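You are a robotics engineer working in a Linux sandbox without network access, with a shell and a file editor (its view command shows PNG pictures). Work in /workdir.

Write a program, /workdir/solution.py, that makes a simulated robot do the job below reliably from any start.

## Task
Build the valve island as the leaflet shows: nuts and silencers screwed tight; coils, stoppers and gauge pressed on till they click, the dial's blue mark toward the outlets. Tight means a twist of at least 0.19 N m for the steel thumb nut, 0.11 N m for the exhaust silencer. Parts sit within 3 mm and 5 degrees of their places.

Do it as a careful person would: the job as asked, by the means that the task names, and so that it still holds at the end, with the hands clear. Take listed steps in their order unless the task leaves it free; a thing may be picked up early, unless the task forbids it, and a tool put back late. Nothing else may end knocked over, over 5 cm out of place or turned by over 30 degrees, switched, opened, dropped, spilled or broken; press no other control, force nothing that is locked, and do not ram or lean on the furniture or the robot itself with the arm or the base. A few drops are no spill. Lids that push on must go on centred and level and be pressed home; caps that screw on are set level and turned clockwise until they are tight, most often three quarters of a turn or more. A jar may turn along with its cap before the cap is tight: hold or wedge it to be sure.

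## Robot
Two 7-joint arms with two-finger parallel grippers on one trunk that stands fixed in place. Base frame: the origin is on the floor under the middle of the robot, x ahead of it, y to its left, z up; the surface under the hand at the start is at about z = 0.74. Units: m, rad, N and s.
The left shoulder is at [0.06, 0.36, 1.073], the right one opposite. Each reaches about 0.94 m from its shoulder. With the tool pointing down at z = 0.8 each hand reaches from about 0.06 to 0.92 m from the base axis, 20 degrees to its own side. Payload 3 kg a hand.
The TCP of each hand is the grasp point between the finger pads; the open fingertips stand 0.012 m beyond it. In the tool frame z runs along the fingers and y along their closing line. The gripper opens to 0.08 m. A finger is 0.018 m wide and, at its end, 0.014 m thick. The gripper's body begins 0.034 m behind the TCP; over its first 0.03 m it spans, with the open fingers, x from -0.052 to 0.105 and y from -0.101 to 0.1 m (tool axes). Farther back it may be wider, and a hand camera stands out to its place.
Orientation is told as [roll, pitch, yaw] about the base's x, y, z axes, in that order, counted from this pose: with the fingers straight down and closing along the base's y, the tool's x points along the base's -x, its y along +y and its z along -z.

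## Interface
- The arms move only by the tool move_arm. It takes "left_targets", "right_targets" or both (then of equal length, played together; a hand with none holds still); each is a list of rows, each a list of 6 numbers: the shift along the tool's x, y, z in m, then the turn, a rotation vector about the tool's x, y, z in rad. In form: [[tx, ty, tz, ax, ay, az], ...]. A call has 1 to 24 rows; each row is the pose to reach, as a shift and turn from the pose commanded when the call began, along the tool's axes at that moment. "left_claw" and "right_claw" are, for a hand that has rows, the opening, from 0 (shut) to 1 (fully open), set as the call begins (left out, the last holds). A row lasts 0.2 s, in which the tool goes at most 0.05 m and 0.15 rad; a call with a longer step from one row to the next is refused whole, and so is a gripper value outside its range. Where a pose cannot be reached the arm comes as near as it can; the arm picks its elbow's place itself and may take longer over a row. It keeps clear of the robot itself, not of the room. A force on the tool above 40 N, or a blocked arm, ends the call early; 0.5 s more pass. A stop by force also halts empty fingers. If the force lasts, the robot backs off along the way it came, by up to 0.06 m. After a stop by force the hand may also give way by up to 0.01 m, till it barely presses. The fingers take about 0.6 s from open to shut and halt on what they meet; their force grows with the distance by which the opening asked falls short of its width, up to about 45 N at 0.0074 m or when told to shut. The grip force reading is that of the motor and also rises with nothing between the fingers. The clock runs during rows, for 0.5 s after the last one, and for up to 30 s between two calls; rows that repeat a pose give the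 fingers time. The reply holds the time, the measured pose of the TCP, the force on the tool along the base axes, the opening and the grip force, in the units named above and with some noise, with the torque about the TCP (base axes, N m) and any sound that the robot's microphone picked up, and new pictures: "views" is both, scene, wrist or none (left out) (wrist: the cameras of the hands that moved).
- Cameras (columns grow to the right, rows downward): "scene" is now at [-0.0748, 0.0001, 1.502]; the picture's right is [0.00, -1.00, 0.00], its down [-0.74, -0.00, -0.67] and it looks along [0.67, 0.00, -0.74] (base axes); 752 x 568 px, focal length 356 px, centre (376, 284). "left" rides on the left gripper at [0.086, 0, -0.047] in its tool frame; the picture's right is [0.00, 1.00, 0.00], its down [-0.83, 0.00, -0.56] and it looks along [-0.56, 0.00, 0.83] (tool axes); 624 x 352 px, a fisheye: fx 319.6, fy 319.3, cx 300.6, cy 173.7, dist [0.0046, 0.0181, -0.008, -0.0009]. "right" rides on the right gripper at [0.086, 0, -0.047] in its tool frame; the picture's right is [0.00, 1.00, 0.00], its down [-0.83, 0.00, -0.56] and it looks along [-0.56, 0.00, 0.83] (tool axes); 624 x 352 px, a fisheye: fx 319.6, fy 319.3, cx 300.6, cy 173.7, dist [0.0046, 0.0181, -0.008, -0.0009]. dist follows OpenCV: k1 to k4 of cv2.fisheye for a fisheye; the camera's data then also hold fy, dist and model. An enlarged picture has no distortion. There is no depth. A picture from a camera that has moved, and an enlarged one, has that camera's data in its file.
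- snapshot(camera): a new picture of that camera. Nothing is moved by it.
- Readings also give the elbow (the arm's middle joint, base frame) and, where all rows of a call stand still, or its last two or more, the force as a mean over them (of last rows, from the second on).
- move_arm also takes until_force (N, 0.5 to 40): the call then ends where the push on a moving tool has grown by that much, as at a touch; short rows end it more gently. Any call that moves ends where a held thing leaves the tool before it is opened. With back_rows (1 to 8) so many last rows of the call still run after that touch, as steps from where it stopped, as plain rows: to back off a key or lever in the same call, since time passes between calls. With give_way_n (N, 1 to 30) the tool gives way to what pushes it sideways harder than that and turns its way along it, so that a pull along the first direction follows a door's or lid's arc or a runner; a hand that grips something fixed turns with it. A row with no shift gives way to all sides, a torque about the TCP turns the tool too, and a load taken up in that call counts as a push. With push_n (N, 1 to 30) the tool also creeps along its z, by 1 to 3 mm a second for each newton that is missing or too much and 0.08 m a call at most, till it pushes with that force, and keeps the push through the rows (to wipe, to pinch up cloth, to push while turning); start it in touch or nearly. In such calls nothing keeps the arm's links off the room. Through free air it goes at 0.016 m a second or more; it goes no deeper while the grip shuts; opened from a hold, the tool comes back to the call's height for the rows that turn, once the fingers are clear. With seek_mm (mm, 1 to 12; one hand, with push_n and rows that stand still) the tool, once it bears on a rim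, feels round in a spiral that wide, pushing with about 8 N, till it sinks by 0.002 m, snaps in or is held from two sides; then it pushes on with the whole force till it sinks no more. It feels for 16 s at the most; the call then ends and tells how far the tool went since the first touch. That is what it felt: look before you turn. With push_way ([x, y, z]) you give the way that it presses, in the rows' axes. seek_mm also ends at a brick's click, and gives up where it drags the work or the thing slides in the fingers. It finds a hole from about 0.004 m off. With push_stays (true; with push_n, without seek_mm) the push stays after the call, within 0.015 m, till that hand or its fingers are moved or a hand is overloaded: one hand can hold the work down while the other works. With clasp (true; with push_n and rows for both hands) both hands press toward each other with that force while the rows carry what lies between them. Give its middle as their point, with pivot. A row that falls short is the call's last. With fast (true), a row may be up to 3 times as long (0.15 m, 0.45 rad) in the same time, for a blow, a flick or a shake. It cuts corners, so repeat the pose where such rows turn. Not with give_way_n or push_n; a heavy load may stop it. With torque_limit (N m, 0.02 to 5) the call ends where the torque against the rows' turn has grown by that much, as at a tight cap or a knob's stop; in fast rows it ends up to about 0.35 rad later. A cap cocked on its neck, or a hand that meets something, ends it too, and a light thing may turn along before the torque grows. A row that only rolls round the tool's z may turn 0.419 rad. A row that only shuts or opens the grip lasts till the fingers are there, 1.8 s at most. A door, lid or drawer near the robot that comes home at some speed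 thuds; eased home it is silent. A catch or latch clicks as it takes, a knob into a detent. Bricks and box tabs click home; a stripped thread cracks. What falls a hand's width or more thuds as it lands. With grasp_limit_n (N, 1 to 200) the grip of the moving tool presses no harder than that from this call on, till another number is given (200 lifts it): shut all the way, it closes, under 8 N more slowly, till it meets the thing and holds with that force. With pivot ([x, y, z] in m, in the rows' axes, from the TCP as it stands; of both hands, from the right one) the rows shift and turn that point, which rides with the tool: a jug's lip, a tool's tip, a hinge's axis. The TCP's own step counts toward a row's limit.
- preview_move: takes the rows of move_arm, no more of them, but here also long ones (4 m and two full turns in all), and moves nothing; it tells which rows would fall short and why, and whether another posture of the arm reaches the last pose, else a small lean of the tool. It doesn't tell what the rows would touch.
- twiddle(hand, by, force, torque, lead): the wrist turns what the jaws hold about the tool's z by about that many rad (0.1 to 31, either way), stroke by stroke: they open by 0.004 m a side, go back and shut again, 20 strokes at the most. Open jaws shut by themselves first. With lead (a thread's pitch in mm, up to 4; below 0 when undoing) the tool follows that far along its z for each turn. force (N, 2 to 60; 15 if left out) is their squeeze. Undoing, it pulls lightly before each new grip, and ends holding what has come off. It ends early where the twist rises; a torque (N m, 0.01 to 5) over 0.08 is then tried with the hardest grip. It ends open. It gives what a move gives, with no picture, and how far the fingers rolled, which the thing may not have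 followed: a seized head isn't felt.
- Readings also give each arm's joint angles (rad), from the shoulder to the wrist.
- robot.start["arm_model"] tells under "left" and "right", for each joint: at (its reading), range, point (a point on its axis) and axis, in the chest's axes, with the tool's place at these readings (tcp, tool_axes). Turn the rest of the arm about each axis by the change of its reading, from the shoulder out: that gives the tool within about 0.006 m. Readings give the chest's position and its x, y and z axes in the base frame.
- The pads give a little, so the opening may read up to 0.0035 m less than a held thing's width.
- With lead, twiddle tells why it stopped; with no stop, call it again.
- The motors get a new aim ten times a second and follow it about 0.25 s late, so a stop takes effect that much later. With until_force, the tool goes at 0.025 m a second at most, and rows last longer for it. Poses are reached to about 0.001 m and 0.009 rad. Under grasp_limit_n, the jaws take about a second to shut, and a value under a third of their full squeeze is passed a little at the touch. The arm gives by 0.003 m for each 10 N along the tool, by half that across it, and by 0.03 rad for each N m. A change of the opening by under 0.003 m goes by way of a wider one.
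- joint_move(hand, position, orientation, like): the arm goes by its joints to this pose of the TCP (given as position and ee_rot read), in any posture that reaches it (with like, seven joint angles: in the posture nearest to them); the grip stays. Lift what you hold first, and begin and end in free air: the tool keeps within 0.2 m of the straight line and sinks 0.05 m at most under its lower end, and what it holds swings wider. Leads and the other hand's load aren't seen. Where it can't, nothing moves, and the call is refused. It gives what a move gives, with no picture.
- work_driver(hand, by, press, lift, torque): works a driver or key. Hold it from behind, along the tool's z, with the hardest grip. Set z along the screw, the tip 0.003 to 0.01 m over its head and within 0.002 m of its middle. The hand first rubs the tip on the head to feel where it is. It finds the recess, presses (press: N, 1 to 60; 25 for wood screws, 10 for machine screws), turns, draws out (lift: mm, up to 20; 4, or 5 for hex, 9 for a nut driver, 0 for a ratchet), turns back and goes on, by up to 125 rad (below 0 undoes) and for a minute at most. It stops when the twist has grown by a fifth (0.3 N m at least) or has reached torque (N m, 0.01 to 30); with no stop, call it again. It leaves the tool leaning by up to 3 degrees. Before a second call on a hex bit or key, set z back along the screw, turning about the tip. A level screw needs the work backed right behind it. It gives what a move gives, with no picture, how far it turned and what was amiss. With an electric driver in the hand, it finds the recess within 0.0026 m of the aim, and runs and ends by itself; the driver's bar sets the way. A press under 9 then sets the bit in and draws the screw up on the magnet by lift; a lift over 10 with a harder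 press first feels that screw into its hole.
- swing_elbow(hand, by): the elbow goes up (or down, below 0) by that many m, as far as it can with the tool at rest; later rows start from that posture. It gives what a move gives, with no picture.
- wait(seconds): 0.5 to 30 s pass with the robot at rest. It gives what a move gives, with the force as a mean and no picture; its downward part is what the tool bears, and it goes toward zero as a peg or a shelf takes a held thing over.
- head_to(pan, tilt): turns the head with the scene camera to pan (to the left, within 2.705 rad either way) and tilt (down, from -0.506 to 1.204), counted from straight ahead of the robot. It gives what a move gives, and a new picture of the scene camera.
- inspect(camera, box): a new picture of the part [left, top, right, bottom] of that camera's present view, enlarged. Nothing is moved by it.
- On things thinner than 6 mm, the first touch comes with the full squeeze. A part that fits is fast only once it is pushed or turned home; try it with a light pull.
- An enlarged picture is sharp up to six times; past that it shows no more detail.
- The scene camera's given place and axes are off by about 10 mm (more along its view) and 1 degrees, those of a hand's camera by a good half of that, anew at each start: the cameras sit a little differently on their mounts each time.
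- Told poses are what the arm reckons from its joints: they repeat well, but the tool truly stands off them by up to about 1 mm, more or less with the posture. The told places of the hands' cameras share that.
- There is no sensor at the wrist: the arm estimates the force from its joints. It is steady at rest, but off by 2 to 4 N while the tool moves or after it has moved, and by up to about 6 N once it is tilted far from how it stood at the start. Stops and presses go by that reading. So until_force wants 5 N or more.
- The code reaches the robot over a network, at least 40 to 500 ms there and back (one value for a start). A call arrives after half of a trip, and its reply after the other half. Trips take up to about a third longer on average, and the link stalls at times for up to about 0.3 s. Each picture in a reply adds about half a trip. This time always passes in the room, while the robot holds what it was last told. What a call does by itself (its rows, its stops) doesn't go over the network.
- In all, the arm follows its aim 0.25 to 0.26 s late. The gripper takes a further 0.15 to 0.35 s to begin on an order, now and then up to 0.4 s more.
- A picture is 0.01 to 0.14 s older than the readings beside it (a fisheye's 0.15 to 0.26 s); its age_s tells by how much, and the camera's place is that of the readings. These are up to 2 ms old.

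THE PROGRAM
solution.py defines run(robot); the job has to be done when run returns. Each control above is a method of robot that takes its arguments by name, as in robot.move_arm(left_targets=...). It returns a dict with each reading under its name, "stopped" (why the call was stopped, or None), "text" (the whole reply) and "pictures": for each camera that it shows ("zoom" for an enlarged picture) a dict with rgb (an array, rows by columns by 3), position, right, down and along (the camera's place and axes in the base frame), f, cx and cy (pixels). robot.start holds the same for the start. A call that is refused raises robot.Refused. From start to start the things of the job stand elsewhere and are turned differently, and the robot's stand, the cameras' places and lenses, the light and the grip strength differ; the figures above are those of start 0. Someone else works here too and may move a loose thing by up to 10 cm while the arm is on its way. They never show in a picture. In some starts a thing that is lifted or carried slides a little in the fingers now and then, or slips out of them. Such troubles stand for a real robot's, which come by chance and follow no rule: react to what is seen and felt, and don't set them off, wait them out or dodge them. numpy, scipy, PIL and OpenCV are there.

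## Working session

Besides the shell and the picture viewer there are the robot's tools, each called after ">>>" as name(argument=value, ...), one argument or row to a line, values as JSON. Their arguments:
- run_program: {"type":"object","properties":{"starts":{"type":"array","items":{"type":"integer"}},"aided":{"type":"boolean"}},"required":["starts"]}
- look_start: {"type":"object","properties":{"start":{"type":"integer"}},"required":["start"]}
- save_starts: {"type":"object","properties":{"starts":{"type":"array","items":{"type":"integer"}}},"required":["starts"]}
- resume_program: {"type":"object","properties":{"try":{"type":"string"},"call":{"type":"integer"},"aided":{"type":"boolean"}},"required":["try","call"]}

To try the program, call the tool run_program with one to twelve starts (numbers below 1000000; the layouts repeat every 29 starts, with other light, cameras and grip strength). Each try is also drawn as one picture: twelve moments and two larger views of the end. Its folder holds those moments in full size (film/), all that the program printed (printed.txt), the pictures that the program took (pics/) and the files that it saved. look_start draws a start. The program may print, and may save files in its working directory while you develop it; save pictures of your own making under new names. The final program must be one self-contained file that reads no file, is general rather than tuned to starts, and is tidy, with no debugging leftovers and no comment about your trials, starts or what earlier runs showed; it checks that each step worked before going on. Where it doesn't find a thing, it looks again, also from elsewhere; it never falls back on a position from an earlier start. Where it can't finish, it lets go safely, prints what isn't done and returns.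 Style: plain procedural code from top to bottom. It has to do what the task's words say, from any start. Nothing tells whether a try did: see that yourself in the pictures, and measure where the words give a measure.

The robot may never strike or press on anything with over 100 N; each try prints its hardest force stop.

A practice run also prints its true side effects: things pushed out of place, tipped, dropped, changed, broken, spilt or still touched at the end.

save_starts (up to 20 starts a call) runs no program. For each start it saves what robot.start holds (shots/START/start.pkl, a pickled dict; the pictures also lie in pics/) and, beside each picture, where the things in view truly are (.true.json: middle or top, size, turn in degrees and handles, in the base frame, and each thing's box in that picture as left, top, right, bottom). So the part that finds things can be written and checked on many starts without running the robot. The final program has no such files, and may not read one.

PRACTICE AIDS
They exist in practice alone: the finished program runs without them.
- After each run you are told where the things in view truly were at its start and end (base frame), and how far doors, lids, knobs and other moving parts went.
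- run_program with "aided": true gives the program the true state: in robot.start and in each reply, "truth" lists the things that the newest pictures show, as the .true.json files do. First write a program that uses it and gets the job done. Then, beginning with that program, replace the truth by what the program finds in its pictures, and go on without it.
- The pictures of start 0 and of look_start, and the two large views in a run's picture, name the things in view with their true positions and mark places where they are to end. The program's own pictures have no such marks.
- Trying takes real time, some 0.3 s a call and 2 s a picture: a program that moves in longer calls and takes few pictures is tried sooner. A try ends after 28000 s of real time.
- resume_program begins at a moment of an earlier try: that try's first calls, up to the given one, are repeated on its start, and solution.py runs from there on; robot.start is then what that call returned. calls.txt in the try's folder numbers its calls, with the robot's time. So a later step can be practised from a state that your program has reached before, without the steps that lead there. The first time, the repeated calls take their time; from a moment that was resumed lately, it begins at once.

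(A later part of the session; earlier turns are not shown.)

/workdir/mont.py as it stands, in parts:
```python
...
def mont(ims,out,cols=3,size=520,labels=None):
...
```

>>> run_program(
  starts=[0,3],
  aided=true,
)

```text
start 0: the program ran to its end; ended at 70 s after 37 calls; force stops 0; side effects: none; picture: runs/008_start0/film.png
truly, at the start (base frame, m): valve manifold middle [0.694, 0.027, 0.778], turned -91.0 degrees; solenoid valve middle [0.62, 0.306, 0.771], turned -1.0 degrees; solenoid valve middle [0.54, 0.329, 0.771], turned -11.0 degrees; solenoid valve middle [0.62, 0.362, 0.771], turned -85.0 degrees; solenoid valve middle [0.695, 0.24, 0.771], turned -173.0 degrees; clamp bar middle [0.477, 0.042, 0.744], turned 117.0 degrees; valve coil middle [0.754, 0.201, 0.752], turned 121.0 degrees; valve coil middle [0.743, 0.546, 0.752], turned 166.0 degrees; valve coil middle [0.699, 0.435, 0.76], turned -98.0 degrees; valve coil middle [0.627, 0.45, 0.76], turned 40.0 degrees; steel thumb nut middle [0.676, -0.134, 0.76], turned -58.0 degrees; exhaust silencer middle [0.801, 0.178, 0.76], turned 7.0 degrees; blanking stopper middle [0.658, -0.21, 0.761], turned 6.0 degrees; steel thumb nut middle [0.679, -0.311, 0.76], turned -171.0 degrees; exhaust silencer middle [0.705, -0.416, 0.76], turned 15.0 degrees; blanking stopper middle [0.591, -0.013, 0.753], turned 7.0 degrees
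truly, at the end (base frame, m): valve manifold middle [0.694, 0.027, 0.778], turned -91.0 degrees; solenoid valve middle [0.62, 0.306, 0.771], turned -1.0 degrees; solenoid valve middle [0.54, 0.329, 0.771], turned -11.0 degrees; solenoid valve middle [0.62, 0.362, 0.771], turned -85.0 degrees; solenoid valve middle [0.695, 0.24, 0.771], turned -173.0 degrees; clamp bar middle [0.477, 0.042, 0.744], turned 117.0 degrees; valve coil middle [0.754, 0.201, 0.752], turned 121.0 degrees; valve coil middle [0.743, 0.546, 0.752], turned 166.0 degrees; valve coil middle [0.699, 0.435, 0.76], turned -98.0 degrees; valve coil middle [0.627, 0.45, 0.76], turned 40.0 degrees; steel thumb nut middle [0.676, -0.134, 0.76], turned -58.0 degrees; exhaust silencer middle [0.801, 0.178, 0.76], turned 7.0 degrees; blanking stopper middle [0.658, -0.21, 0.761], turned 6.0 degrees; steel thumb nut middle [0.679, -0.311, 0.76], turned -171.0 degrees; exhaust silencer middle [0.705, -0.416, 0.76], turned 15.0 degrees; blanking stopper middle [0.591, -0.013, 0.753], turned 7.0 degrees
leaflet [0.804 0.018 0.74 ]
left [ 0.0807  0.0014 -0.082  -0.0008  0.01   -0.0012 -0.0122]
left [ 0.1165  0.0039 -0.113  -0.0012 -0.056   0.0028  0.0416]
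right [ 0.0838 -0.001  -0.086   0.0009  0.005  -0.0003 -0.0052]
right [ 0.079   0.0012 -0.0791  0.0004 -0.0351  0.0001  0.029 ]
real 1798015894.2538633 90.9237129688263

start 3: the program ran to its end; ended at 71 s after 37 calls; force stops 0; side effects: none; picture: runs/008_start3/film.png
truly, at the start (base frame, m): valve manifold middle [0.502, 0.102, 0.778], turned -106.0 degrees; solenoid valve middle [0.855, 0.567, 0.763], turned -17.0 degrees; solenoid valve middle [0.683, 0.42, 0.771], turned -158.0 degrees; solenoid valve middle [0.741, 0.056, 0.763], turned 141.0 degrees; solenoid valve middle [0.844, 0.394, 0.763], turned 117.0 degrees; clamp bar middle [0.561, 0.451, 0.752], turned -109.0 degrees; valve coil middle [0.648, 0.104, 0.752], turned 36.0 degrees; valve coil middle [0.673, 0.246, 0.752], turned -176.0 degrees; valve coil middle [0.74, 0.324, 0.76], turned -155.0 degrees; valve coil middle [0.664, 0.506, 0.76], turned -127.0 degrees; steel thumb nut middle [0.638, -0.101, 0.76], turned 156.0 degrees; exhaust silencer middle [0.702, -0.055, 0.76], turned 0.0 degrees; blanking stopper middle [0.726, -0.1, 0.761], turned -53.0 degrees; steel thumb nut middle [0.661, -0.254, 0.76], turned 16.0 degrees; exhaust silencer middle [0.902, -0.188, 0.76], turned -164.0 degrees; blanking stopper middle [0.553, -0.182, 0.761], turned 158.0 degrees
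truly, at the end (base frame, m): valve manifold middle [0.502, 0.102, 0.778], turned -106.0 degrees; solenoid valve middle [0.855, 0.567, 0.763], turned -17.0 degrees; solenoid valve middle [0.683, 0.42, 0.771], turned -158.0 degrees; solenoid valve middle [0.741, 0.056, 0.763], turned 141.0 degrees; solenoid valve middle [0.844, 0.394, 0.763], turned 117.0 degrees; clamp bar middle [0.561, 0.451, 0.752], turned -109.0 degrees; valve coil middle [0.648, 0.104, 0.752], turned 36.0 degrees; valve coil middle [0.673, 0.246, 0.752], turned -176.0 degrees; valve coil middle [0.74, 0.324, 0.76], turned -155.0 degrees; valve coil middle [0.664, 0.506, 0.76], turned -127.0 degrees; steel thumb nut middle [0.638, -0.101, 0.76], turned 156.0 degrees; exhaust silencer middle [0.702, -0.055, 0.76], turned 0.0 degrees; blanking stopper middle [0.726, -0.1, 0.761], turned -53.0 degrees; steel thumb nut middle [0.661, -0.254, 0.76], turned 16.0 degrees; exhaust silencer middle [0.902, -0.188, 0.76], turned -164.0 degrees; blanking stopper middle [0.553, -0.182, 0.761], turned 158.0 degrees
leaflet [0.844 0.07  0.74 ]
left [-0.1442 -0.0028  0.148   0.0019 -0.0191 -0.0005  0.0189]
left [-0.1595  0.0079  0.1539 -0.0022  0.082   0.0019 -0.0704]
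right [ 0.     -0.0009  0.002   0.0034 -0.002  -0.0038  0.003 ]
right [ 0.0305 -0.0021 -0.03    0.0011 -0.0169 -0.0023  0.0154]
real 1798015894.5131264 90.96360421180725
```

>>> run_program(
  starts=[1,2,4,5,7,10,12,13,16],
  aided=true,
)

```text
start 1: the program ran to its end; ended at 70 s after 37 calls; force stops 0; side effects: none; picture: runs/009_start1/film.png
truly, at the start (base frame, m): valve manifold middle [0.677, 0.0, 0.778], turned -90.0 degrees; solenoid valve middle [0.699, 0.296, 0.771], turned 179.0 degrees; solenoid valve middle [0.943, 0.301, 0.763], turned 175.0 degrees; solenoid valve middle [0.788, 0.254, 0.771], turned -106.0 degrees; solenoid valve middle [0.736, 0.481, 0.763], turned -162.0 degrees; clamp bar middle [0.525, 0.231, 0.752], turned 107.0 degrees; valve coil middle [0.78, 0.106, 0.752], turned -68.0 degrees; valve coil middle [0.612, 0.213, 0.76], turned 153.0 degrees; valve coil middle [0.669, 0.455, 0.752], turned 142.0 degrees; valve coil middle [0.55, 0.051, 0.752], turned -41.0 degrees; steel thumb nut middle [0.689, -0.255, 0.76], turned 27.0 degrees; exhaust silencer middle [0.495, -0.22, 0.76], turned -168.0 degrees; blanking stopper middle [0.584, -0.033, 0.753], turned 16.0 degrees; steel thumb nut middle [0.49, 0.047, 0.752], turned 64.0 degrees; exhaust silencer middle [0.532, -0.114, 0.76], turned -6.0 degrees; blanking stopper middle [0.818, -0.217, 0.753], turned 114.0 degrees
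truly, at the end (base frame, m): valve manifold middle [0.677, 0.0, 0.778], turned -90.0 degrees; solenoid valve middle [0.699, 0.296, 0.771], turned 179.0 degrees; solenoid valve middle [0.943, 0.301, 0.763], turned 175.0 degrees; solenoid valve middle [0.788, 0.254, 0.771], turned -106.0 degrees; solenoid valve middle [0.736, 0.481, 0.763], turned -162.0 degrees; clamp bar middle [0.525, 0.231, 0.752], turned 107.0 degrees; valve coil middle [0.78, 0.106, 0.752], turned -68.0 degrees; valve coil middle [0.612, 0.213, 0.76], turned 153.0 degrees; valve coil middle [0.669, 0.455, 0.752], turned 142.0 degrees; valve coil middle [0.55, 0.051, 0.752], turned -41.0 degrees; steel thumb nut middle [0.689, -0.255, 0.76], turned 27.0 degrees; exhaust silencer middle [0.495, -0.22, 0.76], turned -168.0 degrees; blanking stopper middle [0.584, -0.033, 0.753], turned 16.0 degrees; steel thumb nut middle [0.49, 0.047, 0.752], turned 64.0 degrees; exhaust silencer middle [0.532, -0.114, 0.76], turned -6.0 degrees; blanking stopper middle [0.818, -0.217, 0.753], turned 114.0 degrees
leaflet [ 0.872 -0.006  0.74 ]
left [ 0.0679  0.002  -0.07   -0.0021  0.005   0.0008 -0.0053]
left [ 0.0849  0.0073 -0.084  -0.0047 -0.045   0.005   0.0327]
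right [ 0.0452  0.0008 -0.047  -0.0034  0.003   0.002  -0.0109]
right [ 0.0361  0.0038 -0.037  -0.0035 -0.019   0.0012  0.017 ]
real 1798016149.472006 104.47224450111389

start 2: the program ran to its end; ended at 70 s after 37 calls; force stops 0; side effects: none; picture: runs/009_start2/film.png
truly, at the start (base frame, m): valve manifold middle [0.72, -0.068, 0.778], turned -92.0 degrees; solenoid valve middle [0.775, 0.227, 0.771], turned -177.0 degrees; solenoid valve middle [0.65, 0.412, 0.763], turned -147.0 degrees; solenoid valve middle [0.596, 0.015, 0.763], turned 149.0 degrees; solenoid valve middle [0.917, 0.4, 0.763], turned 57.0 degrees; clamp bar middle [0.628, 0.156, 0.752], turned 8.0 degrees; valve coil middle [0.803, 0.165, 0.76], turned 103.0 degrees; valve coil middle [0.825, 0.257, 0.76], turned -151.0 degrees; valve coil middle [0.614, 0.081, 0.752], turned -121.0 degrees; valve coil middle [0.876, 0.25, 0.756], turned -124.0 degrees; steel thumb nut middle [0.616, -0.243, 0.76], turned 115.0 degrees; exhaust silencer middle [0.566, -0.183, 0.76], turned 57.0 degrees; blanking stopper middle [0.506, -0.134, 0.753], turned 180.0 degrees; steel thumb nut middle [0.94, -0.434, 0.752], turned 45.0 degrees; exhaust silencer middle [0.829, -0.117, 0.76], turned -145.0 degrees; blanking stopper middle [0.847, -0.391, 0.761], turned 121.0 degrees
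truly, at the end (base frame, m): valve manifold middle [0.72, -0.068, 0.778], turned -92.0 degrees; solenoid valve middle [0.775, 0.227, 0.771], turned -177.0 degrees; solenoid valve middle [0.65, 0.412, 0.763], turned -147.0 degrees; solenoid valve middle [0.596, 0.015, 0.763], turned 149.0 degrees; solenoid valve middle [0.917, 0.4, 0.763], turned 57.0 degrees; clamp bar middle [0.628, 0.156, 0.752], turned 8.0 degrees; valve coil middle [0.803, 0.165, 0.76], turned 103.0 degrees; valve coil middle [0.825, 0.257, 0.76], turned -151.0 degrees; valve coil middle [0.614, 0.081, 0.752], turned -121.0 degrees; valve coil middle [0.876, 0.25, 0.756], turned -124.0 degrees; steel thumb nut middle [0.616, -0.243, 0.76], turned 115.0 degrees; exhaust silencer middle [0.566, -0.183, 0.76], turned 57.0 degrees; blanking stopper middle [0.506, -0.134, 0.753], turned 180.0 degrees; steel thumb nut middle [0.94, -0.434, 0.752], turned 45.0 degrees; exhaust silencer middle [0.829, -0.117, 0.76], turned -145.0 degrees; blanking stopper middle [0.847, -0.391, 0.761], turned 121.0 degrees
leaflet [ 0.87  -0.138  0.74 ]
left [ 0.0657 -0.0035 -0.07    0.0041  0.014  -0.006  -0.0052]
left [ 0.1374  0.0032 -0.131  -0.0026 -0.049   0.0021  0.0445]
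right [ 0.0596 -0.0017 -0.061   0.0017  0.01   -0.0053 -0.0054]
right [ 0.0419 -0.0017 -0.04    0.0006 -0.017   0.0028  0.0169]
real 1798016229.8656154 83.36191010475159

start 4: the program ran to its end; ended at 72 s after 37 calls; force stops 0; side effects: none; picture: runs/009_start4/film.png
truly, at the start (base frame, m): valve manifold middle [0.615, 0.005, 0.778], turned 8.0 degrees; solenoid valve middle [0.525, 0.337, 0.77], turned 105.0 degrees; solenoid valve middle [0.532, 0.47, 0.763], turned -4.0 degrees; solenoid valve middle [0.622, 0.3, 0.771], turned -14.0 degrees; solenoid valve middle [0.517, 0.169, 0.768], turned 145.0 degrees; clamp bar middle [0.716, 0.128, 0.744], turned -174.0 degrees; valve coil middle [0.703, 0.263, 0.76], turned 108.0 degrees; valve coil middle [0.772, 0.476, 0.752], turned 8.0 degrees; valve coil middle [0.855, 0.355, 0.752], turned -64.0 degrees; valve coil middle [0.617, 0.388, 0.76], turned -134.0 degrees; steel thumb nut middle [0.576, -0.166, 0.76], turned 86.0 degrees; exhaust silencer middle [0.797, -0.182, 0.768], turned -132.0 degrees; blanking stopper middle [0.796, -0.069, 0.753], turned -67.0 degrees; steel thumb nut middle [0.618, -0.327, 0.76], turned 81.0 degrees; exhaust silencer middle [0.542, -0.227, 0.768], turned 113.0 degrees; blanking stopper middle [0.687, -0.398, 0.761], turned 55.0 degrees
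truly, at the end (base frame, m): valve manifold middle [0.615, 0.005, 0.778], turned 8.0 degrees; solenoid valve middle [0.525, 0.337, 0.77], turned 105.0 degrees; solenoid valve middle [0.532, 0.47, 0.763], turned -4.0 degrees; solenoid valve middle [0.622, 0.3, 0.771], turned -14.0 degrees; solenoid valve middle [0.517, 0.169, 0.768], turned 145.0 degrees; clamp bar middle [0.716, 0.128, 0.744], turned -174.0 degrees; valve coil middle [0.703, 0.263, 0.76], turned 108.0 degrees; valve coil middle [0.772, 0.476, 0.752], turned 8.0 degrees; valve coil middle [0.855, 0.355, 0.752], turned -64.0 degrees; valve coil middle [0.617, 0.388, 0.76], turned -134.0 degrees; steel thumb nut middle [0.576, -0.166, 0.76], turned 86.0 degrees; exhaust silencer middle [0.797, -0.182, 0.768], turned -132.0 degrees; blanking stopper middle [0.796, -0.069, 0.753], turned -67.0 degrees; steel thumb nut middle [0.618, -0.327, 0.76], turned 81.0 degrees; exhaust silencer middle [0.542, -0.227, 0.768], turned 113.0 degrees; blanking stopper middle [0.687, -0.398, 0.761], turned 55.0 degrees
leaflet [0.854 0.07  0.74 ]
left [-0.0344 -0.0006  0.037   0.0028 -0.0029 -0.0037  0.0016]
left [-0.0323  0.0001  0.031  -0.0008  0.0171  0.0033 -0.0134]
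right [-0.012  -0.001   0.012   0.0011 -0.0001 -0.0014  0.003 ]
right [ 0.0223  0.0004 -0.019   0.0002 -0.0071  0.0021  0.0113]
real 1798016149.4770336 106.64051508903503

start 5: the program ran to its end; ended at 56 s after 37 calls; force stops 0; side effects: none; picture: runs/009_start5/film.png
truly, at the start (base frame, m): valve manifold middle [0.468, 0.087, 0.778], turned 160.0 degrees; solenoid valve middle [0.789, 0.513, 0.763], turned -100.0 degrees; solenoid valve middle [0.561, 0.552, 0.763], turned -21.0 degrees; solenoid valve middle [0.427, 0.305, 0.763], turned -135.0 degrees; solenoid valve middle [0.788, 0.416, 0.771], turned 135.0 degrees; clamp bar middle [0.578, 0.333, 0.752], turned -106.0 degrees; valve coil middle [0.676, 0.302, 0.76], turned 19.0 degrees; valve coil middle [0.683, 0.589, 0.752], turned 36.0 degrees; valve coil middle [0.778, 0.113, 0.752], turned -120.0 degrees; valve coil middle [0.685, 0.411, 0.76], turned -61.0 degrees; steel thumb nut middle [0.767, 0.171, 0.752], turned 49.0 degrees; exhaust silencer middle [0.743, -0.15, 0.768], turned -136.0 degrees; blanking stopper middle [0.62, -0.356, 0.747], turned 173.0 degrees; steel thumb nut middle [0.77, 0.03, 0.752], turned -73.0 degrees; exhaust silencer middle [0.826, -0.219, 0.76], turned -93.0 degrees; blanking stopper middle [0.811, 0.027, 0.753], turned 76.0 degrees
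truly, at the end (base frame, m): valve manifold middle [0.468, 0.087, 0.778], turned 160.0 degrees; solenoid valve middle [0.789, 0.513, 0.763], turned -100.0 degrees; solenoid valve middle [0.561, 0.552, 0.763], turned -21.0 degrees; solenoid valve middle [0.427, 0.305, 0.763], turned -135.0 degrees; solenoid valve middle [0.788, 0.416, 0.771], turned 135.0 degrees; clamp bar middle [0.578, 0.333, 0.752], turned -106.0 degrees; valve coil middle [0.676, 0.302, 0.76], turned 19.0 degrees; valve coil middle [0.683, 0.589, 0.752], turned 36.0 degrees; valve coil middle [0.778, 0.113, 0.752], turned -120.0 degrees; valve coil middle [0.685, 0.411, 0.76], turned -61.0 degrees; steel thumb nut middle [0.767, 0.171, 0.752], turned 49.0 degrees; exhaust silencer middle [0.743, -0.15, 0.768], turned -136.0 degrees; blanking stopper middle [0.62, -0.356, 0.747], turned 173.0 degrees; steel thumb nut middle [0.77, 0.03, 0.752], turned -73.0 degrees; exhaust silencer middle [0.826, -0.219, 0.76], turned -93.0 degrees; blanking stopper middle [0.811, 0.027, 0.753], turned 76.0 degrees
leaflet [0.856 0.106 0.74 ]
left [-0.1831  0.0007  0.188  -0.0014 -0.0211 -0.0006  0.0089]
left [-0.1747  0.0068  0.1709  0.0018  0.0859 -0.0059 -0.0698]
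right [-0.0917 -0.0023  0.093   0.0035 -0.0069 -0.0015  0.0043]
right [-0.0711  0.0027  0.07   -0.0016  0.0281  0.0007 -0.0211]
real 1798016150.940769 93.52289414405823

start 7: the program ran to its end; ended at 60 s after 39 calls; force stops 0; side effects: none; picture: runs/009_start7/film.png
truly, at the start (base frame, m): valve manifold middle [0.47, -0.092, 0.778], turned -4.0 degrees; solenoid valve middle [0.625, 0.258, 0.771], turned -28.0 degrees; solenoid valve middle [0.829, 0.22, 0.768], turned 140.0 degrees; solenoid valve middle [0.728, 0.287, 0.771], turned -59.0 degrees; solenoid valve middle [0.688, -0.065, 0.763], turned -114.0 degrees; clamp bar middle [0.873, 0.368, 0.744], turned -6.0 degrees; valve coil middle [0.553, 0.237, 0.76], turned -9.0 degrees; valve coil middle [0.788, 0.027, 0.752], turned 29.0 degrees; valve coil middle [0.534, 0.09, 0.76], turned 129.0 degrees; valve coil middle [0.487, 0.034, 0.752], turned 61.0 degrees; steel thumb nut middle [0.787, -0.132, 0.752], turned -26.0 degrees; exhaust silencer middle [0.467, -0.262, 0.751], turned 12.0 degrees; blanking stopper middle [0.773, -0.204, 0.753], turned -7.0 degrees; steel thumb nut middle [0.593, -0.439, 0.76], turned 85.0 degrees; exhaust silencer middle [0.695, -0.232, 0.76], turned -48.0 degrees; blanking stopper middle [0.723, -0.188, 0.753], turned 100.0 degrees
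truly, at the end (base frame, m): valve manifold middle [0.47, -0.092, 0.778], turned -4.0 degrees; solenoid valve middle [0.625, 0.258, 0.771], turned -28.0 degrees; solenoid valve middle [0.829, 0.22, 0.768], turned 140.0 degrees; solenoid valve middle [0.728, 0.287, 0.771], turned -59.0 degrees; solenoid valve middle [0.688, -0.065, 0.763], turned -114.0 degrees; clamp bar middle [0.873, 0.368, 0.744], turned -6.0 degrees; valve coil middle [0.553, 0.237, 0.76], turned -9.0 degrees; valve coil middle [0.788, 0.027, 0.752], turned 29.0 degrees; valve coil middle [0.534, 0.09, 0.76], turned 129.0 degrees; valve coil middle [0.487, 0.034, 0.752], turned 61.0 degrees; steel thumb nut middle [0.787, -0.132, 0.752], turned -26.0 degrees; exhaust silencer middle [0.467, -0.262, 0.751], turned 12.0 degrees; blanking stopper middle [0.773, -0.204, 0.753], turned -7.0 degrees; steel thumb nut middle [0.593, -0.439, 0.76], turned 85.0 degrees; exhaust silencer middle [0.695, -0.232, 0.76], turned -48.0 degrees; blanking stopper middle [0.723, -0.188, 0.753], turned 100.0 degrees
leaflet [ 0.838 -0.118  0.74 ]
left [-0.4442 -0.0186  0.473  -0.0023 -0.108   0.0005  0.0797]
left [-0.4082  0.0249  0.393   0.0053  0.15   -0.0125 -0.1153]
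right [-0.296  -0.0071  0.309   0.0014 -0.0489 -0.0037  0.0319]
right [-0.3439  0.0212  0.333   0.0036  0.1571 -0.0112 -0.124 ]
real 1798016191.1816976 87.5128185749054

start 10: the program ran to its end; ended at 69 s after 37 calls; force stops 0; side effects: none; picture: runs/009_start10/film.png
truly, at the start (base frame, m): valve manifold middle [0.747, -0.071, 0.778], turned -90.0 degrees; solenoid valve middle [0.921, 0.204, 0.763], turned -102.0 degrees; solenoid valve middle [0.83, 0.272, 0.771], turned 102.0 degrees; solenoid valve middle [0.519, 0.158, 0.763], turned -35.0 degrees; solenoid valve middle [0.73, 0.085, 0.752], turned -74.0 degrees; clamp bar middle [0.642, 0.235, 0.752], turned -90.0 degrees; valve coil middle [0.79, 0.37, 0.756], turned 122.0 degrees; valve coil middle [0.6, 0.331, 0.76], turned -138.0 degrees; valve coil middle [0.667, 0.398, 0.752], turned 8.0 degrees; valve coil middle [0.854, 0.062, 0.752], turned 143.0 degrees; steel thumb nut middle [0.8, -0.514, 0.752], turned 160.0 degrees; exhaust silencer middle [0.667, -0.404, 0.768], turned 18.0 degrees; blanking stopper middle [0.541, -0.17, 0.753], turned 169.0 degrees; steel thumb nut middle [0.826, -0.245, 0.76], turned -112.0 degrees; exhaust silencer middle [0.825, -0.296, 0.768], turned -117.0 degrees; blanking stopper middle [0.684, -0.222, 0.761], turned -23.0 degrees
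truly, at the end (base frame, m): valve manifold middle [0.747, -0.071, 0.778], turned -90.0 degrees; solenoid valve middle [0.921, 0.204, 0.763], turned -102.0 degrees; solenoid valve middle [0.83, 0.272, 0.771], turned 102.0 degrees; solenoid valve middle [0.519, 0.158, 0.763], turned -35.0 degrees; solenoid valve middle [0.73, 0.085, 0.752], turned -74.0 degrees; clamp bar middle [0.642, 0.235, 0.752], turned -90.0 degrees; valve coil middle [0.79, 0.37, 0.756], turned 122.0 degrees; valve coil middle [0.6, 0.331, 0.76], turned -138.0 degrees; valve coil middle [0.667, 0.398, 0.752], turned 8.0 degrees; valve coil middle [0.854, 0.062, 0.752], turned 143.0 degrees; steel thumb nut middle [0.8, -0.514, 0.752], turned 160.0 degrees; exhaust silencer middle [0.667, -0.404, 0.768], turned 18.0 degrees; blanking stopper middle [0.541, -0.17, 0.753], turned 169.0 degrees; steel thumb nut middle [0.826, -0.245, 0.76], turned -112.0 degrees; exhaust silencer middle [0.825, -0.296, 0.768], turned -117.0 degrees; blanking stopper middle [0.684, -0.222, 0.761], turned -23.0 degrees
leaflet [0.872 0.082 0.74 ]
left [ 0.0328 -0.0037 -0.033   0.0043  0.003  -0.0062 -0.0032]
left [ 0.0473 -0.0005 -0.045  -0.0001 -0.024   0.      0.0183]
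right [ 0.111   0.0013 -0.117  -0.0024  0.019   0.0027 -0.0131]
right [ 0.1329  0.0013 -0.129   0.0015 -0.0611 -0.0052  0.0489]
real 1798016189.8004217 93.51295828819275

start 12: the program ran to its end; ended at 68 s after 37 calls; force stops 0; side effects: none; picture: runs/009_start12/film.png
truly, at the start (base frame, m): valve manifold middle [0.728, 0.1, 0.778], turned -90.0 degrees; solenoid valve middle [0.621, 0.312, 0.771], turned -114.0 degrees; solenoid valve middle [0.785, 0.42, 0.771], turned 2.0 degrees; solenoid valve middle [0.895, 0.488, 0.767], turned -104.0 degrees; solenoid valve middle [0.706, 0.256, 0.763], turned 89.0 degrees; clamp bar middle [0.844, 0.566, 0.744], turned 172.0 degrees; valve coil middle [0.594, 0.204, 0.752], turned -112.0 degrees; valve coil middle [0.728, 0.458, 0.76], turned -87.0 degrees; valve coil middle [0.632, 0.538, 0.752], turned -3.0 degrees; valve coil middle [0.644, 0.44, 0.76], turned -142.0 degrees; steel thumb nut middle [0.624, 0.08, 0.752], turned -43.0 degrees; exhaust silencer middle [0.652, -0.083, 0.768], turned 86.0 degrees; blanking stopper middle [0.567, -0.119, 0.753], turned -155.0 degrees; steel thumb nut middle [0.595, -0.202, 0.76], turned 25.0 degrees; exhaust silencer middle [0.864, -0.144, 0.768], turned -126.0 degrees; blanking stopper middle [0.703, -0.282, 0.761], turned 116.0 degrees
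truly, at the end (base frame, m): valve manifold middle [0.728, 0.1, 0.778], turned -90.0 degrees; solenoid valve middle [0.621, 0.312, 0.771], turned -114.0 degrees; solenoid valve middle [0.785, 0.42, 0.771], turned 2.0 degrees; solenoid valve middle [0.895, 0.488, 0.767], turned -104.0 degrees; solenoid valve middle [0.706, 0.256, 0.763], turned 89.0 degrees; clamp bar middle [0.844, 0.566, 0.744], turned 172.0 degrees; valve coil middle [0.594, 0.204, 0.752], turned -112.0 degrees; valve coil middle [0.728, 0.458, 0.76], turned -87.0 degrees; valve coil middle [0.632, 0.538, 0.752], turned -3.0 degrees; valve coil middle [0.644, 0.44, 0.76], turned -142.0 degrees; steel thumb nut middle [0.624, 0.08, 0.752], turned -43.0 degrees; exhaust silencer middle [0.652, -0.083, 0.768], turned 86.0 degrees; blanking stopper middle [0.567, -0.119, 0.753], turned -155.0 degrees; steel thumb nut middle [0.595, -0.202, 0.76], turned 25.0 degrees; exhaust silencer middle [0.864, -0.144, 0.768], turned -126.0 degrees; blanking stopper middle [0.703, -0.282, 0.761], turned 116.0 degrees
leaflet [0.886 0.018 0.74 ]
left [ 0.2031 -0.0035 -0.209   0.0032  0.026  -0.002  -0.022 ]
left [ 0.2373  0.0134 -0.2291 -0.0007 -0.122  -0.0041  0.1051]
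right [ 0.03   -0.0023 -0.031   0.0042  0.003  -0.0063 -0.007 ]
right [ 0.0337 -0.001  -0.033  -0.0017 -0.017   0.0023  0.0128]
real 1798016150.6066287 102.18494391441345

start 13: the program ran to its end; ended at 57 s after 37 calls; force stops 0; side effects: none; picture: runs/009_start13/film.png
truly, at the start (base frame, m): valve manifold middle [0.657, 0.029, 0.778], turned -22.0 degrees; solenoid valve middle [0.525, 0.299, 0.77], turned 98.0 degrees; solenoid valve middle [0.445, 0.206, 0.763], turned -20.0 degrees; solenoid valve middle [0.83, 0.3, 0.768], turned 113.0 degrees; solenoid valve middle [0.586, 0.503, 0.763], turned 67.0 degrees; clamp bar middle [0.605, 0.302, 0.752], turned -79.0 degrees; valve coil middle [0.492, 0.409, 0.752], turned 127.0 degrees; valve coil middle [0.696, 0.226, 0.76], turned 34.0 degrees; valve coil middle [0.747, 0.496, 0.752], turned -90.0 degrees; valve coil middle [0.689, 0.497, 0.752], turned -4.0 degrees; steel thumb nut middle [0.582, -0.127, 0.76], turned -176.0 degrees; exhaust silencer middle [0.522, -0.297, 0.768], turned -76.0 degrees; blanking stopper middle [0.919, -0.276, 0.753], turned -84.0 degrees; steel thumb nut middle [0.536, -0.135, 0.76], turned -99.0 degrees; exhaust silencer middle [0.472, -0.196, 0.751], turned 8.0 degrees; blanking stopper middle [0.74, -0.157, 0.761], turned -174.0 degrees
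truly, at the end (base frame, m): valve manifold middle [0.657, 0.029, 0.778], turned -22.0 degrees; solenoid valve middle [0.525, 0.299, 0.77], turned 98.0 degrees; solenoid valve middle [0.445, 0.206, 0.763], turned -20.0 degrees; solenoid valve middle [0.83, 0.3, 0.768], turned 113.0 degrees; solenoid valve middle [0.586, 0.503, 0.763], turned 67.0 degrees; clamp bar middle [0.605, 0.302, 0.752], turned -79.0 degrees; valve coil middle [0.492, 0.409, 0.752], turned 127.0 degrees; valve coil middle [0.696, 0.226, 0.76], turned 34.0 degrees; valve coil middle [0.747, 0.496, 0.752], turned -90.0 degrees; valve coil middle [0.689, 0.497, 0.752], turned -4.0 degrees; steel thumb nut middle [0.582, -0.127, 0.76], turned -176.0 degrees; exhaust silencer middle [0.522, -0.297, 0.768], turned -76.0 degrees; blanking stopper middle [0.919, -0.276, 0.753], turned -84.0 degrees; steel thumb nut middle [0.536, -0.135, 0.76], turned -99.0 degrees; exhaust silencer middle [0.472, -0.196, 0.751], turned 8.0 degrees; blanking stopper middle [0.74, -0.157, 0.761], turned -174.0 degrees
leaflet [0.834 0.062 0.74 ]
left [ 0.0024 -0.0009 -0.002   0.0016 -0.003  -0.0022  0.0026]
left [ 0.0023  0.0006  0.0001  0.0017 -0.003  -0.0037  0.0025]
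right [-0.0453  0.0009  0.047  -0.0011 -0.01   -0.      0.0057]
right [-0.0108  0.0023  0.012  -0.0026  0.003   0.0031 -0.0007]
real 1798016189.7889361 84.48891854286194

start 16: the program ran to its end; ended at 66 s after 37 calls; force stops 0; side effects: none; picture: runs/009_start16/film.png
truly, at the start (base frame, m): valve manifold middle [0.677, 0.0, 0.778], turned -90.0 degrees; solenoid valve middle [0.728, 0.317, 0.771], turned 69.0 degrees; solenoid valve middle [0.533, 0.202, 0.771], turned 47.0 degrees; solenoid valve middle [0.563, 0.075, 0.763], turned -147.0 degrees; solenoid valve middle [0.734, 0.252, 0.771], turned 9.0 degrees; clamp bar middle [0.543, 0.343, 0.752], turned -144.0 degrees; valve coil middle [0.834, 0.467, 0.752], turned -133.0 degrees; valve coil middle [0.794, 0.137, 0.752], turned -165.0 degrees; valve coil middle [0.783, 0.075, 0.752], turned -51.0 degrees; valve coil middle [0.789, -0.035, 0.752], turned -89.0 degrees; steel thumb nut middle [0.869, -0.259, 0.752], turned 44.0 degrees; exhaust silencer middle [0.555, -0.001, 0.76], turned 138.0 degrees; blanking stopper middle [0.552, -0.117, 0.753], turned 58.0 degrees; steel thumb nut middle [0.561, -0.282, 0.76], turned -169.0 degrees; exhaust silencer middle [0.522, -0.175, 0.76], turned 113.0 degrees; blanking stopper middle [0.595, -0.376, 0.761], turned -84.0 degrees
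truly, at the end (base frame, m): valve manifold middle [0.677, 0.0, 0.778], turned -90.0 degrees; solenoid valve middle [0.728, 0.317, 0.771], turned 69.0 degrees; solenoid valve middle [0.533, 0.202, 0.771], turned 47.0 degrees; solenoid valve middle [0.563, 0.075, 0.763], turned -147.0 degrees; solenoid valve middle [0.734, 0.252, 0.771], turned 9.0 degrees; clamp bar middle [0.543, 0.343, 0.752], turned -144.0 degrees; valve coil middle [0.834, 0.467, 0.752], turned -133.0 degrees; valve coil middle [0.794, 0.137, 0.752], turned -165.0 degrees; valve coil middle [0.783, 0.075, 0.752], turned -51.0 degrees; valve coil middle [0.789, -0.035, 0.752], turned -89.0 degrees; steel thumb nut middle [0.869, -0.259, 0.752], turned 44.0 degrees; exhaust silencer middle [0.555, -0.001, 0.76], turned 138.0 degrees; blanking stopper middle [0.552, -0.117, 0.753], turned 58.0 degrees; steel thumb nut middle [0.561, -0.282, 0.76], turned -169.0 degrees; exhaust silencer middle [0.522, -0.175, 0.76], turned 113.0 degrees; blanking stopper middle [0.595, -0.376, 0.761], turned -84.0 degrees
leaflet [0.838 0.006 0.74 ]
left [ 0.0533  0.0011 -0.056  -0.0024  0.012   0.0018 -0.0128]
left [ 0.0707  0.0037 -0.0699 -0.0023 -0.0299  0.0002  0.0237]
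right [ 0.0649  0.0002 -0.066   0.0004  0.0051  0.0002 -0.0081]
right [ 0.0879 -0.0004 -0.086   0.0026 -0.045  -0.0044  0.039 ]
real 1798016188.733009 94.48382472991943
```

```bash
cd /workdir
cat mont.py fake.py; cat > dat.py <<'E'
import pickle,glob,json,numpy as np
import lib
from lib import *
np.set_printoptions(precision=4,suppress=True,linewidth=200)
RUNS={int(p.split('start')[-1]):p for p in sorted(glob.glob('/workdir/runs/00[89]_start*'))}
def load(n):
    st,views=pickle.load(open((RUNS[n] if isinstance(n,int) else n)+'/views.pkl','rb'))
    vars(S).clear(); vars(S).update(st)
    return views
E
python3 - <<'E'
from dat import *
from mont import mont
v=load(0)
print([ (x.camera,x.rgb.shape,round(x.f)) for x in v])
mont([x.rgb for x in v[:4]],'v/m.png',2,752)
mont([x.rgb for x in v[4:]],'v/m2.png',5,400)
E
```

```text
import sys,pickle,cv2,numpy as np
def mont(ims,out,cols=3,size=520,labels=None):
    T=[]
    for i,im in enumerate(ims):
        s=size/max(im.shape[:2]); a=cv2.resize(im,None,fx=s,fy=s,interpolation=cv2.INTER_AREA if s<1 else cv2.INTER_CUBIC)
        t=np.zeros((size,size,3),np.uint8); t[:a.shape[0],:a.shape[1]]=a[:size,:size]
        cv2.putText(t,str(labels[i] if labels else i),(3,14),0,0.5,(255,0,255),1)
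        T.append(t)
    while len(T)%cols: T.append(np.zeros_like(T[0]))
    cv2.imwrite(out,np.vstack([np.hstack(T[i:i+cols]) for i in range(0,len(T),cols)])[...,::-1])
if __name__=='__main__':
    import glob
    run=glob.glob(f'/workdir/runs/{sys.argv[1]}*')[0]
    P=pickle.load(open(run+'/pics.pkl','rb'))
    idx=eval(sys.argv[2]) if len(sys.argv)>2 else range(len(P))
    cols=int(sys.argv[3]) if len(sys.argv)>3 else 3
    size=int(sys.argv[4]) if len(sys.argv)>4 else 520
    mont([P[i]['rgb'] for i in idx],'/workdir/v/m.png',cols,size,[f"{i} {P[i].get('tag','')}" for i in idx])
import pickle,numpy as np
class Fake:
    def __init__(s,n): s.start=pickle.load(open(f'/workdir/shots/{n}/start.pkl','rb'))
[('scene', (568, 752, 3), 649), ('scene', (568, 752, 3), 1344), ('scene', (568, 752, 3), 1344), ('scene', (568, 752, 3), 1344), ('left', (624, 624, 3), 366), ('left', (624, 624, 3), 749), ('left', (624, 624, 3), 366), ('left', (624, 624, 3), 749), ('left', (624, 624, 3), 368), ('left', (624, 624, 3), 373), ('left', (624, 624, 3), 371), ('right', (624, 624, 3), 368), ('right', (624, 624, 3), 747), ('right', (624, 624, 3), 368), ('right', (624, 624, 3), 368), ('right', (624, 624, 3), 743), ('right', (624, 624, 3), 371), ('right', (624, 624, 3), 373)]
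```

View /workdir/v/m.png

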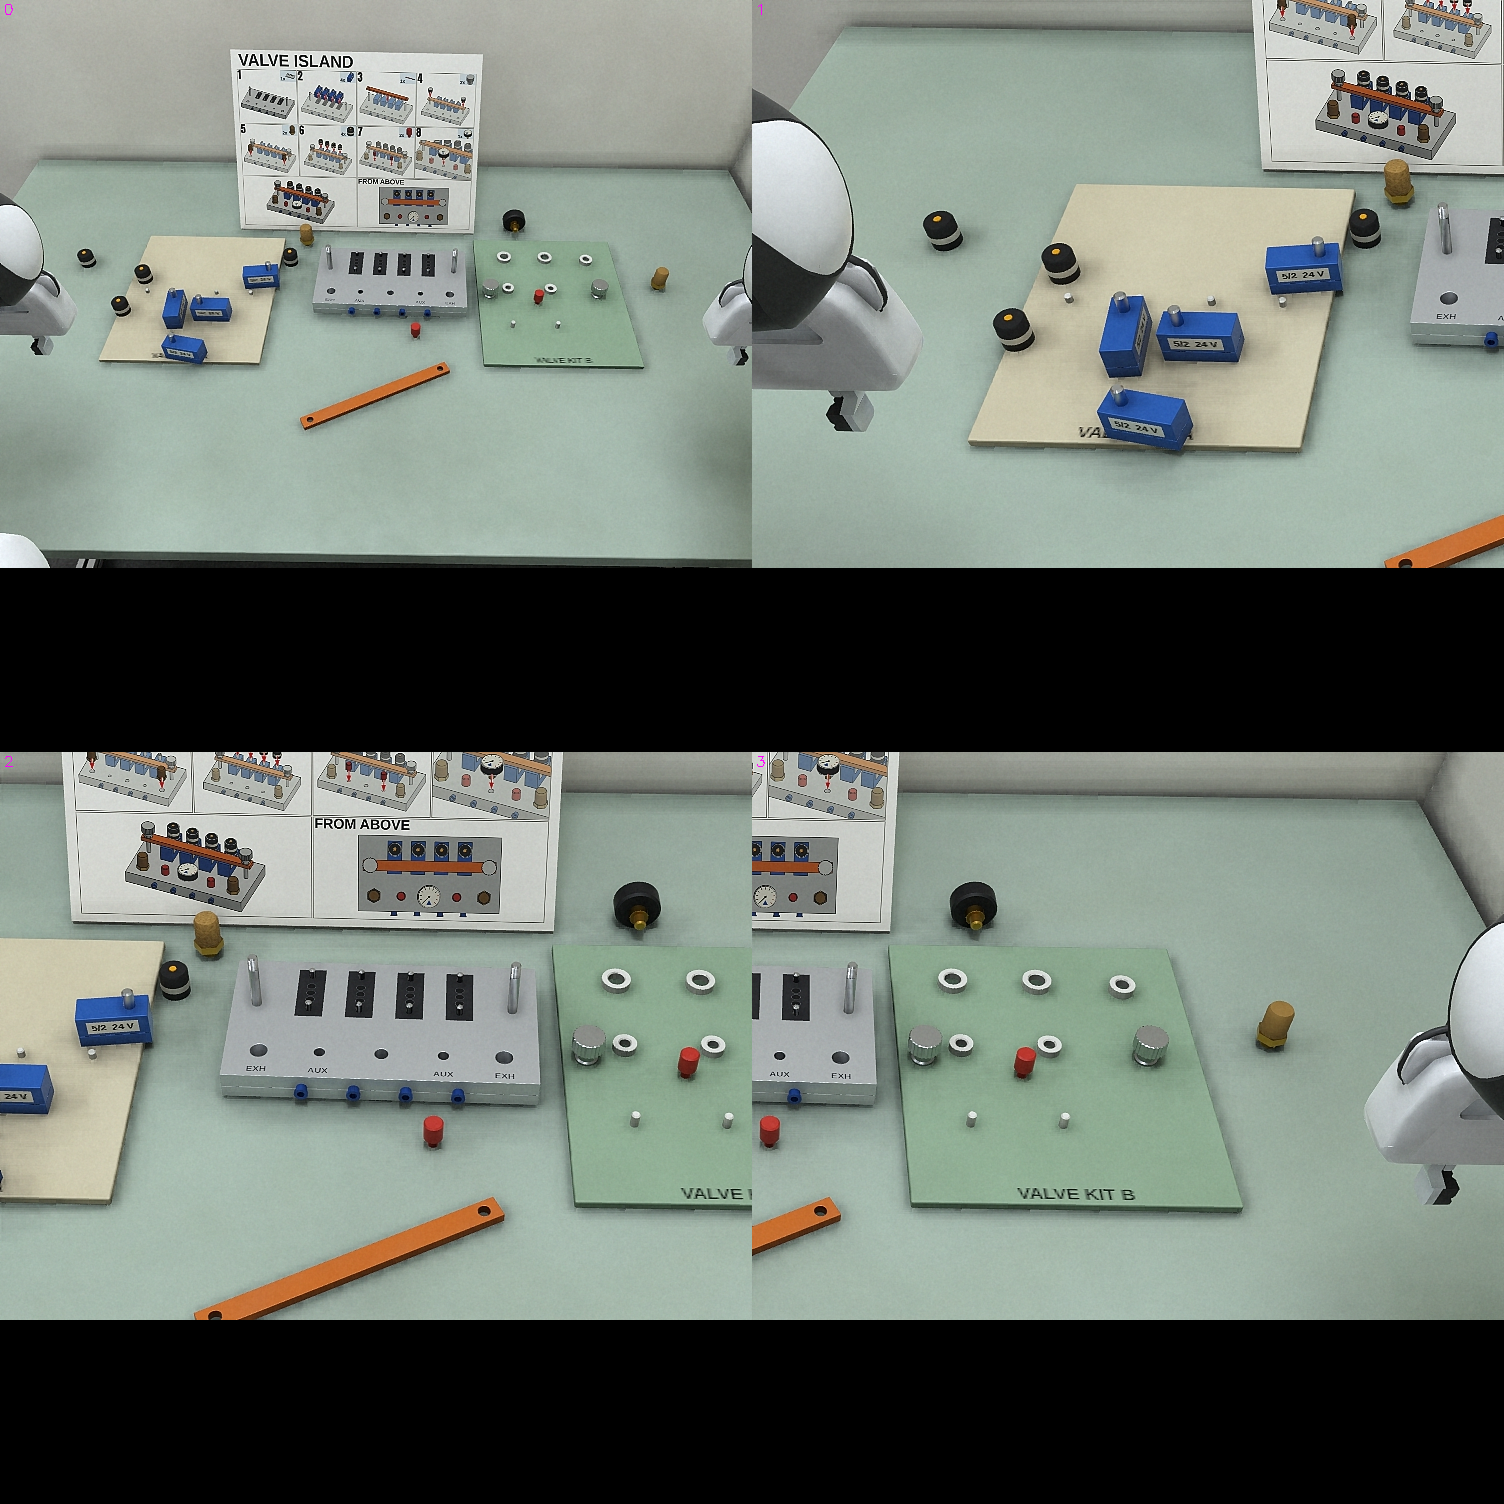

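View /workdir/v/m2.png

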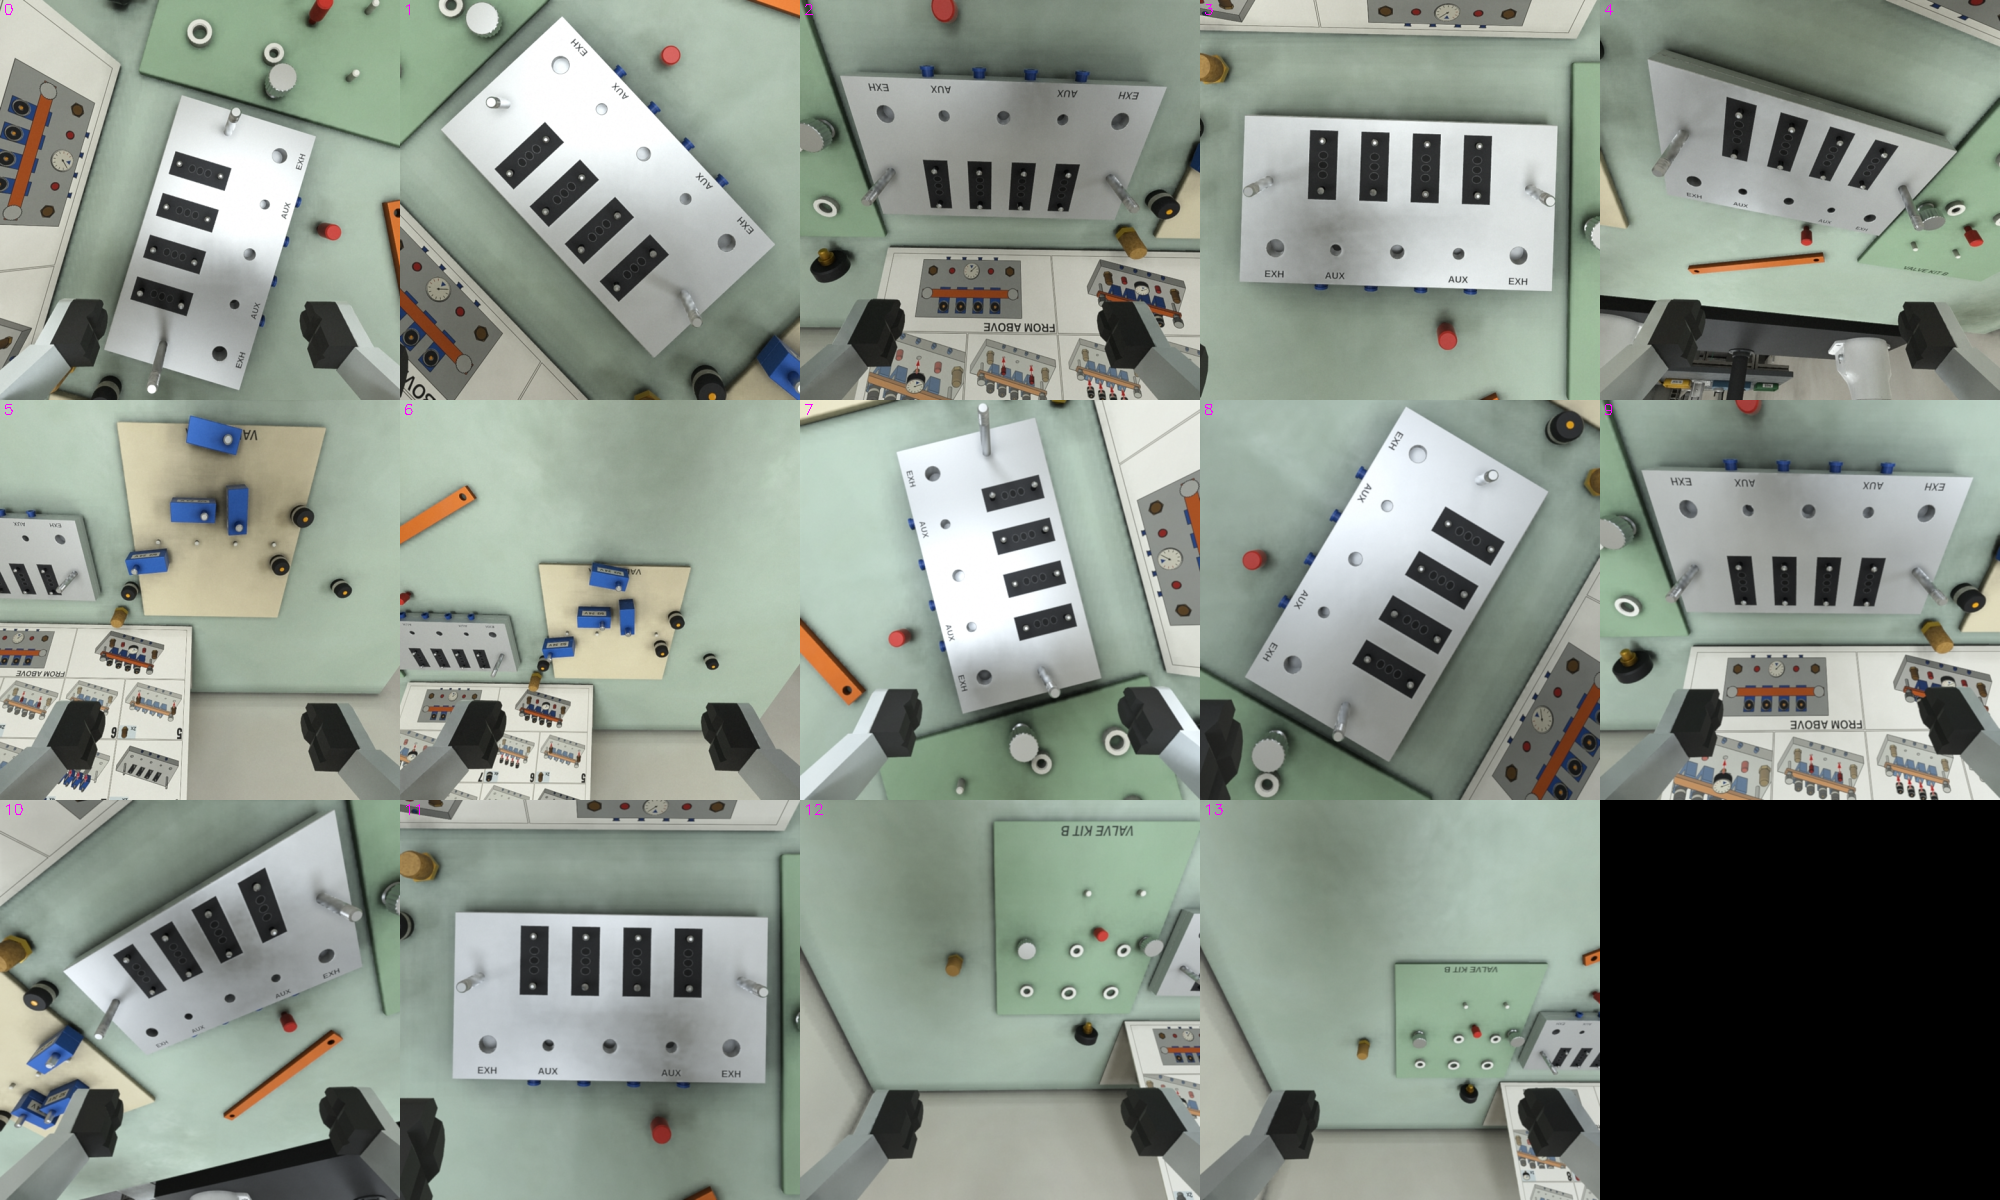

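```bash
cd /workdir && python3 - <<'E'
from dat import *
from mont import mont
ims=[];lab=[]
for n in sorted(RUNS):
    v=load(n)
    ims.append(v[0].rgb[120:480,20:740]); lab.append(n)
H=[np.hstack(ims[i:i+2]) if i+1<len(ims) else np.hstack([ims[i],0*ims[i]]) for i in range(0,len(ims),2)]
cv2.imwrite('v/m.png',np.vstack(H)[...,::-1])
print(lab)
E
```

```text
[0, 1, 2, 3, 4, 5, 7, 10, 12, 13, 16]
```

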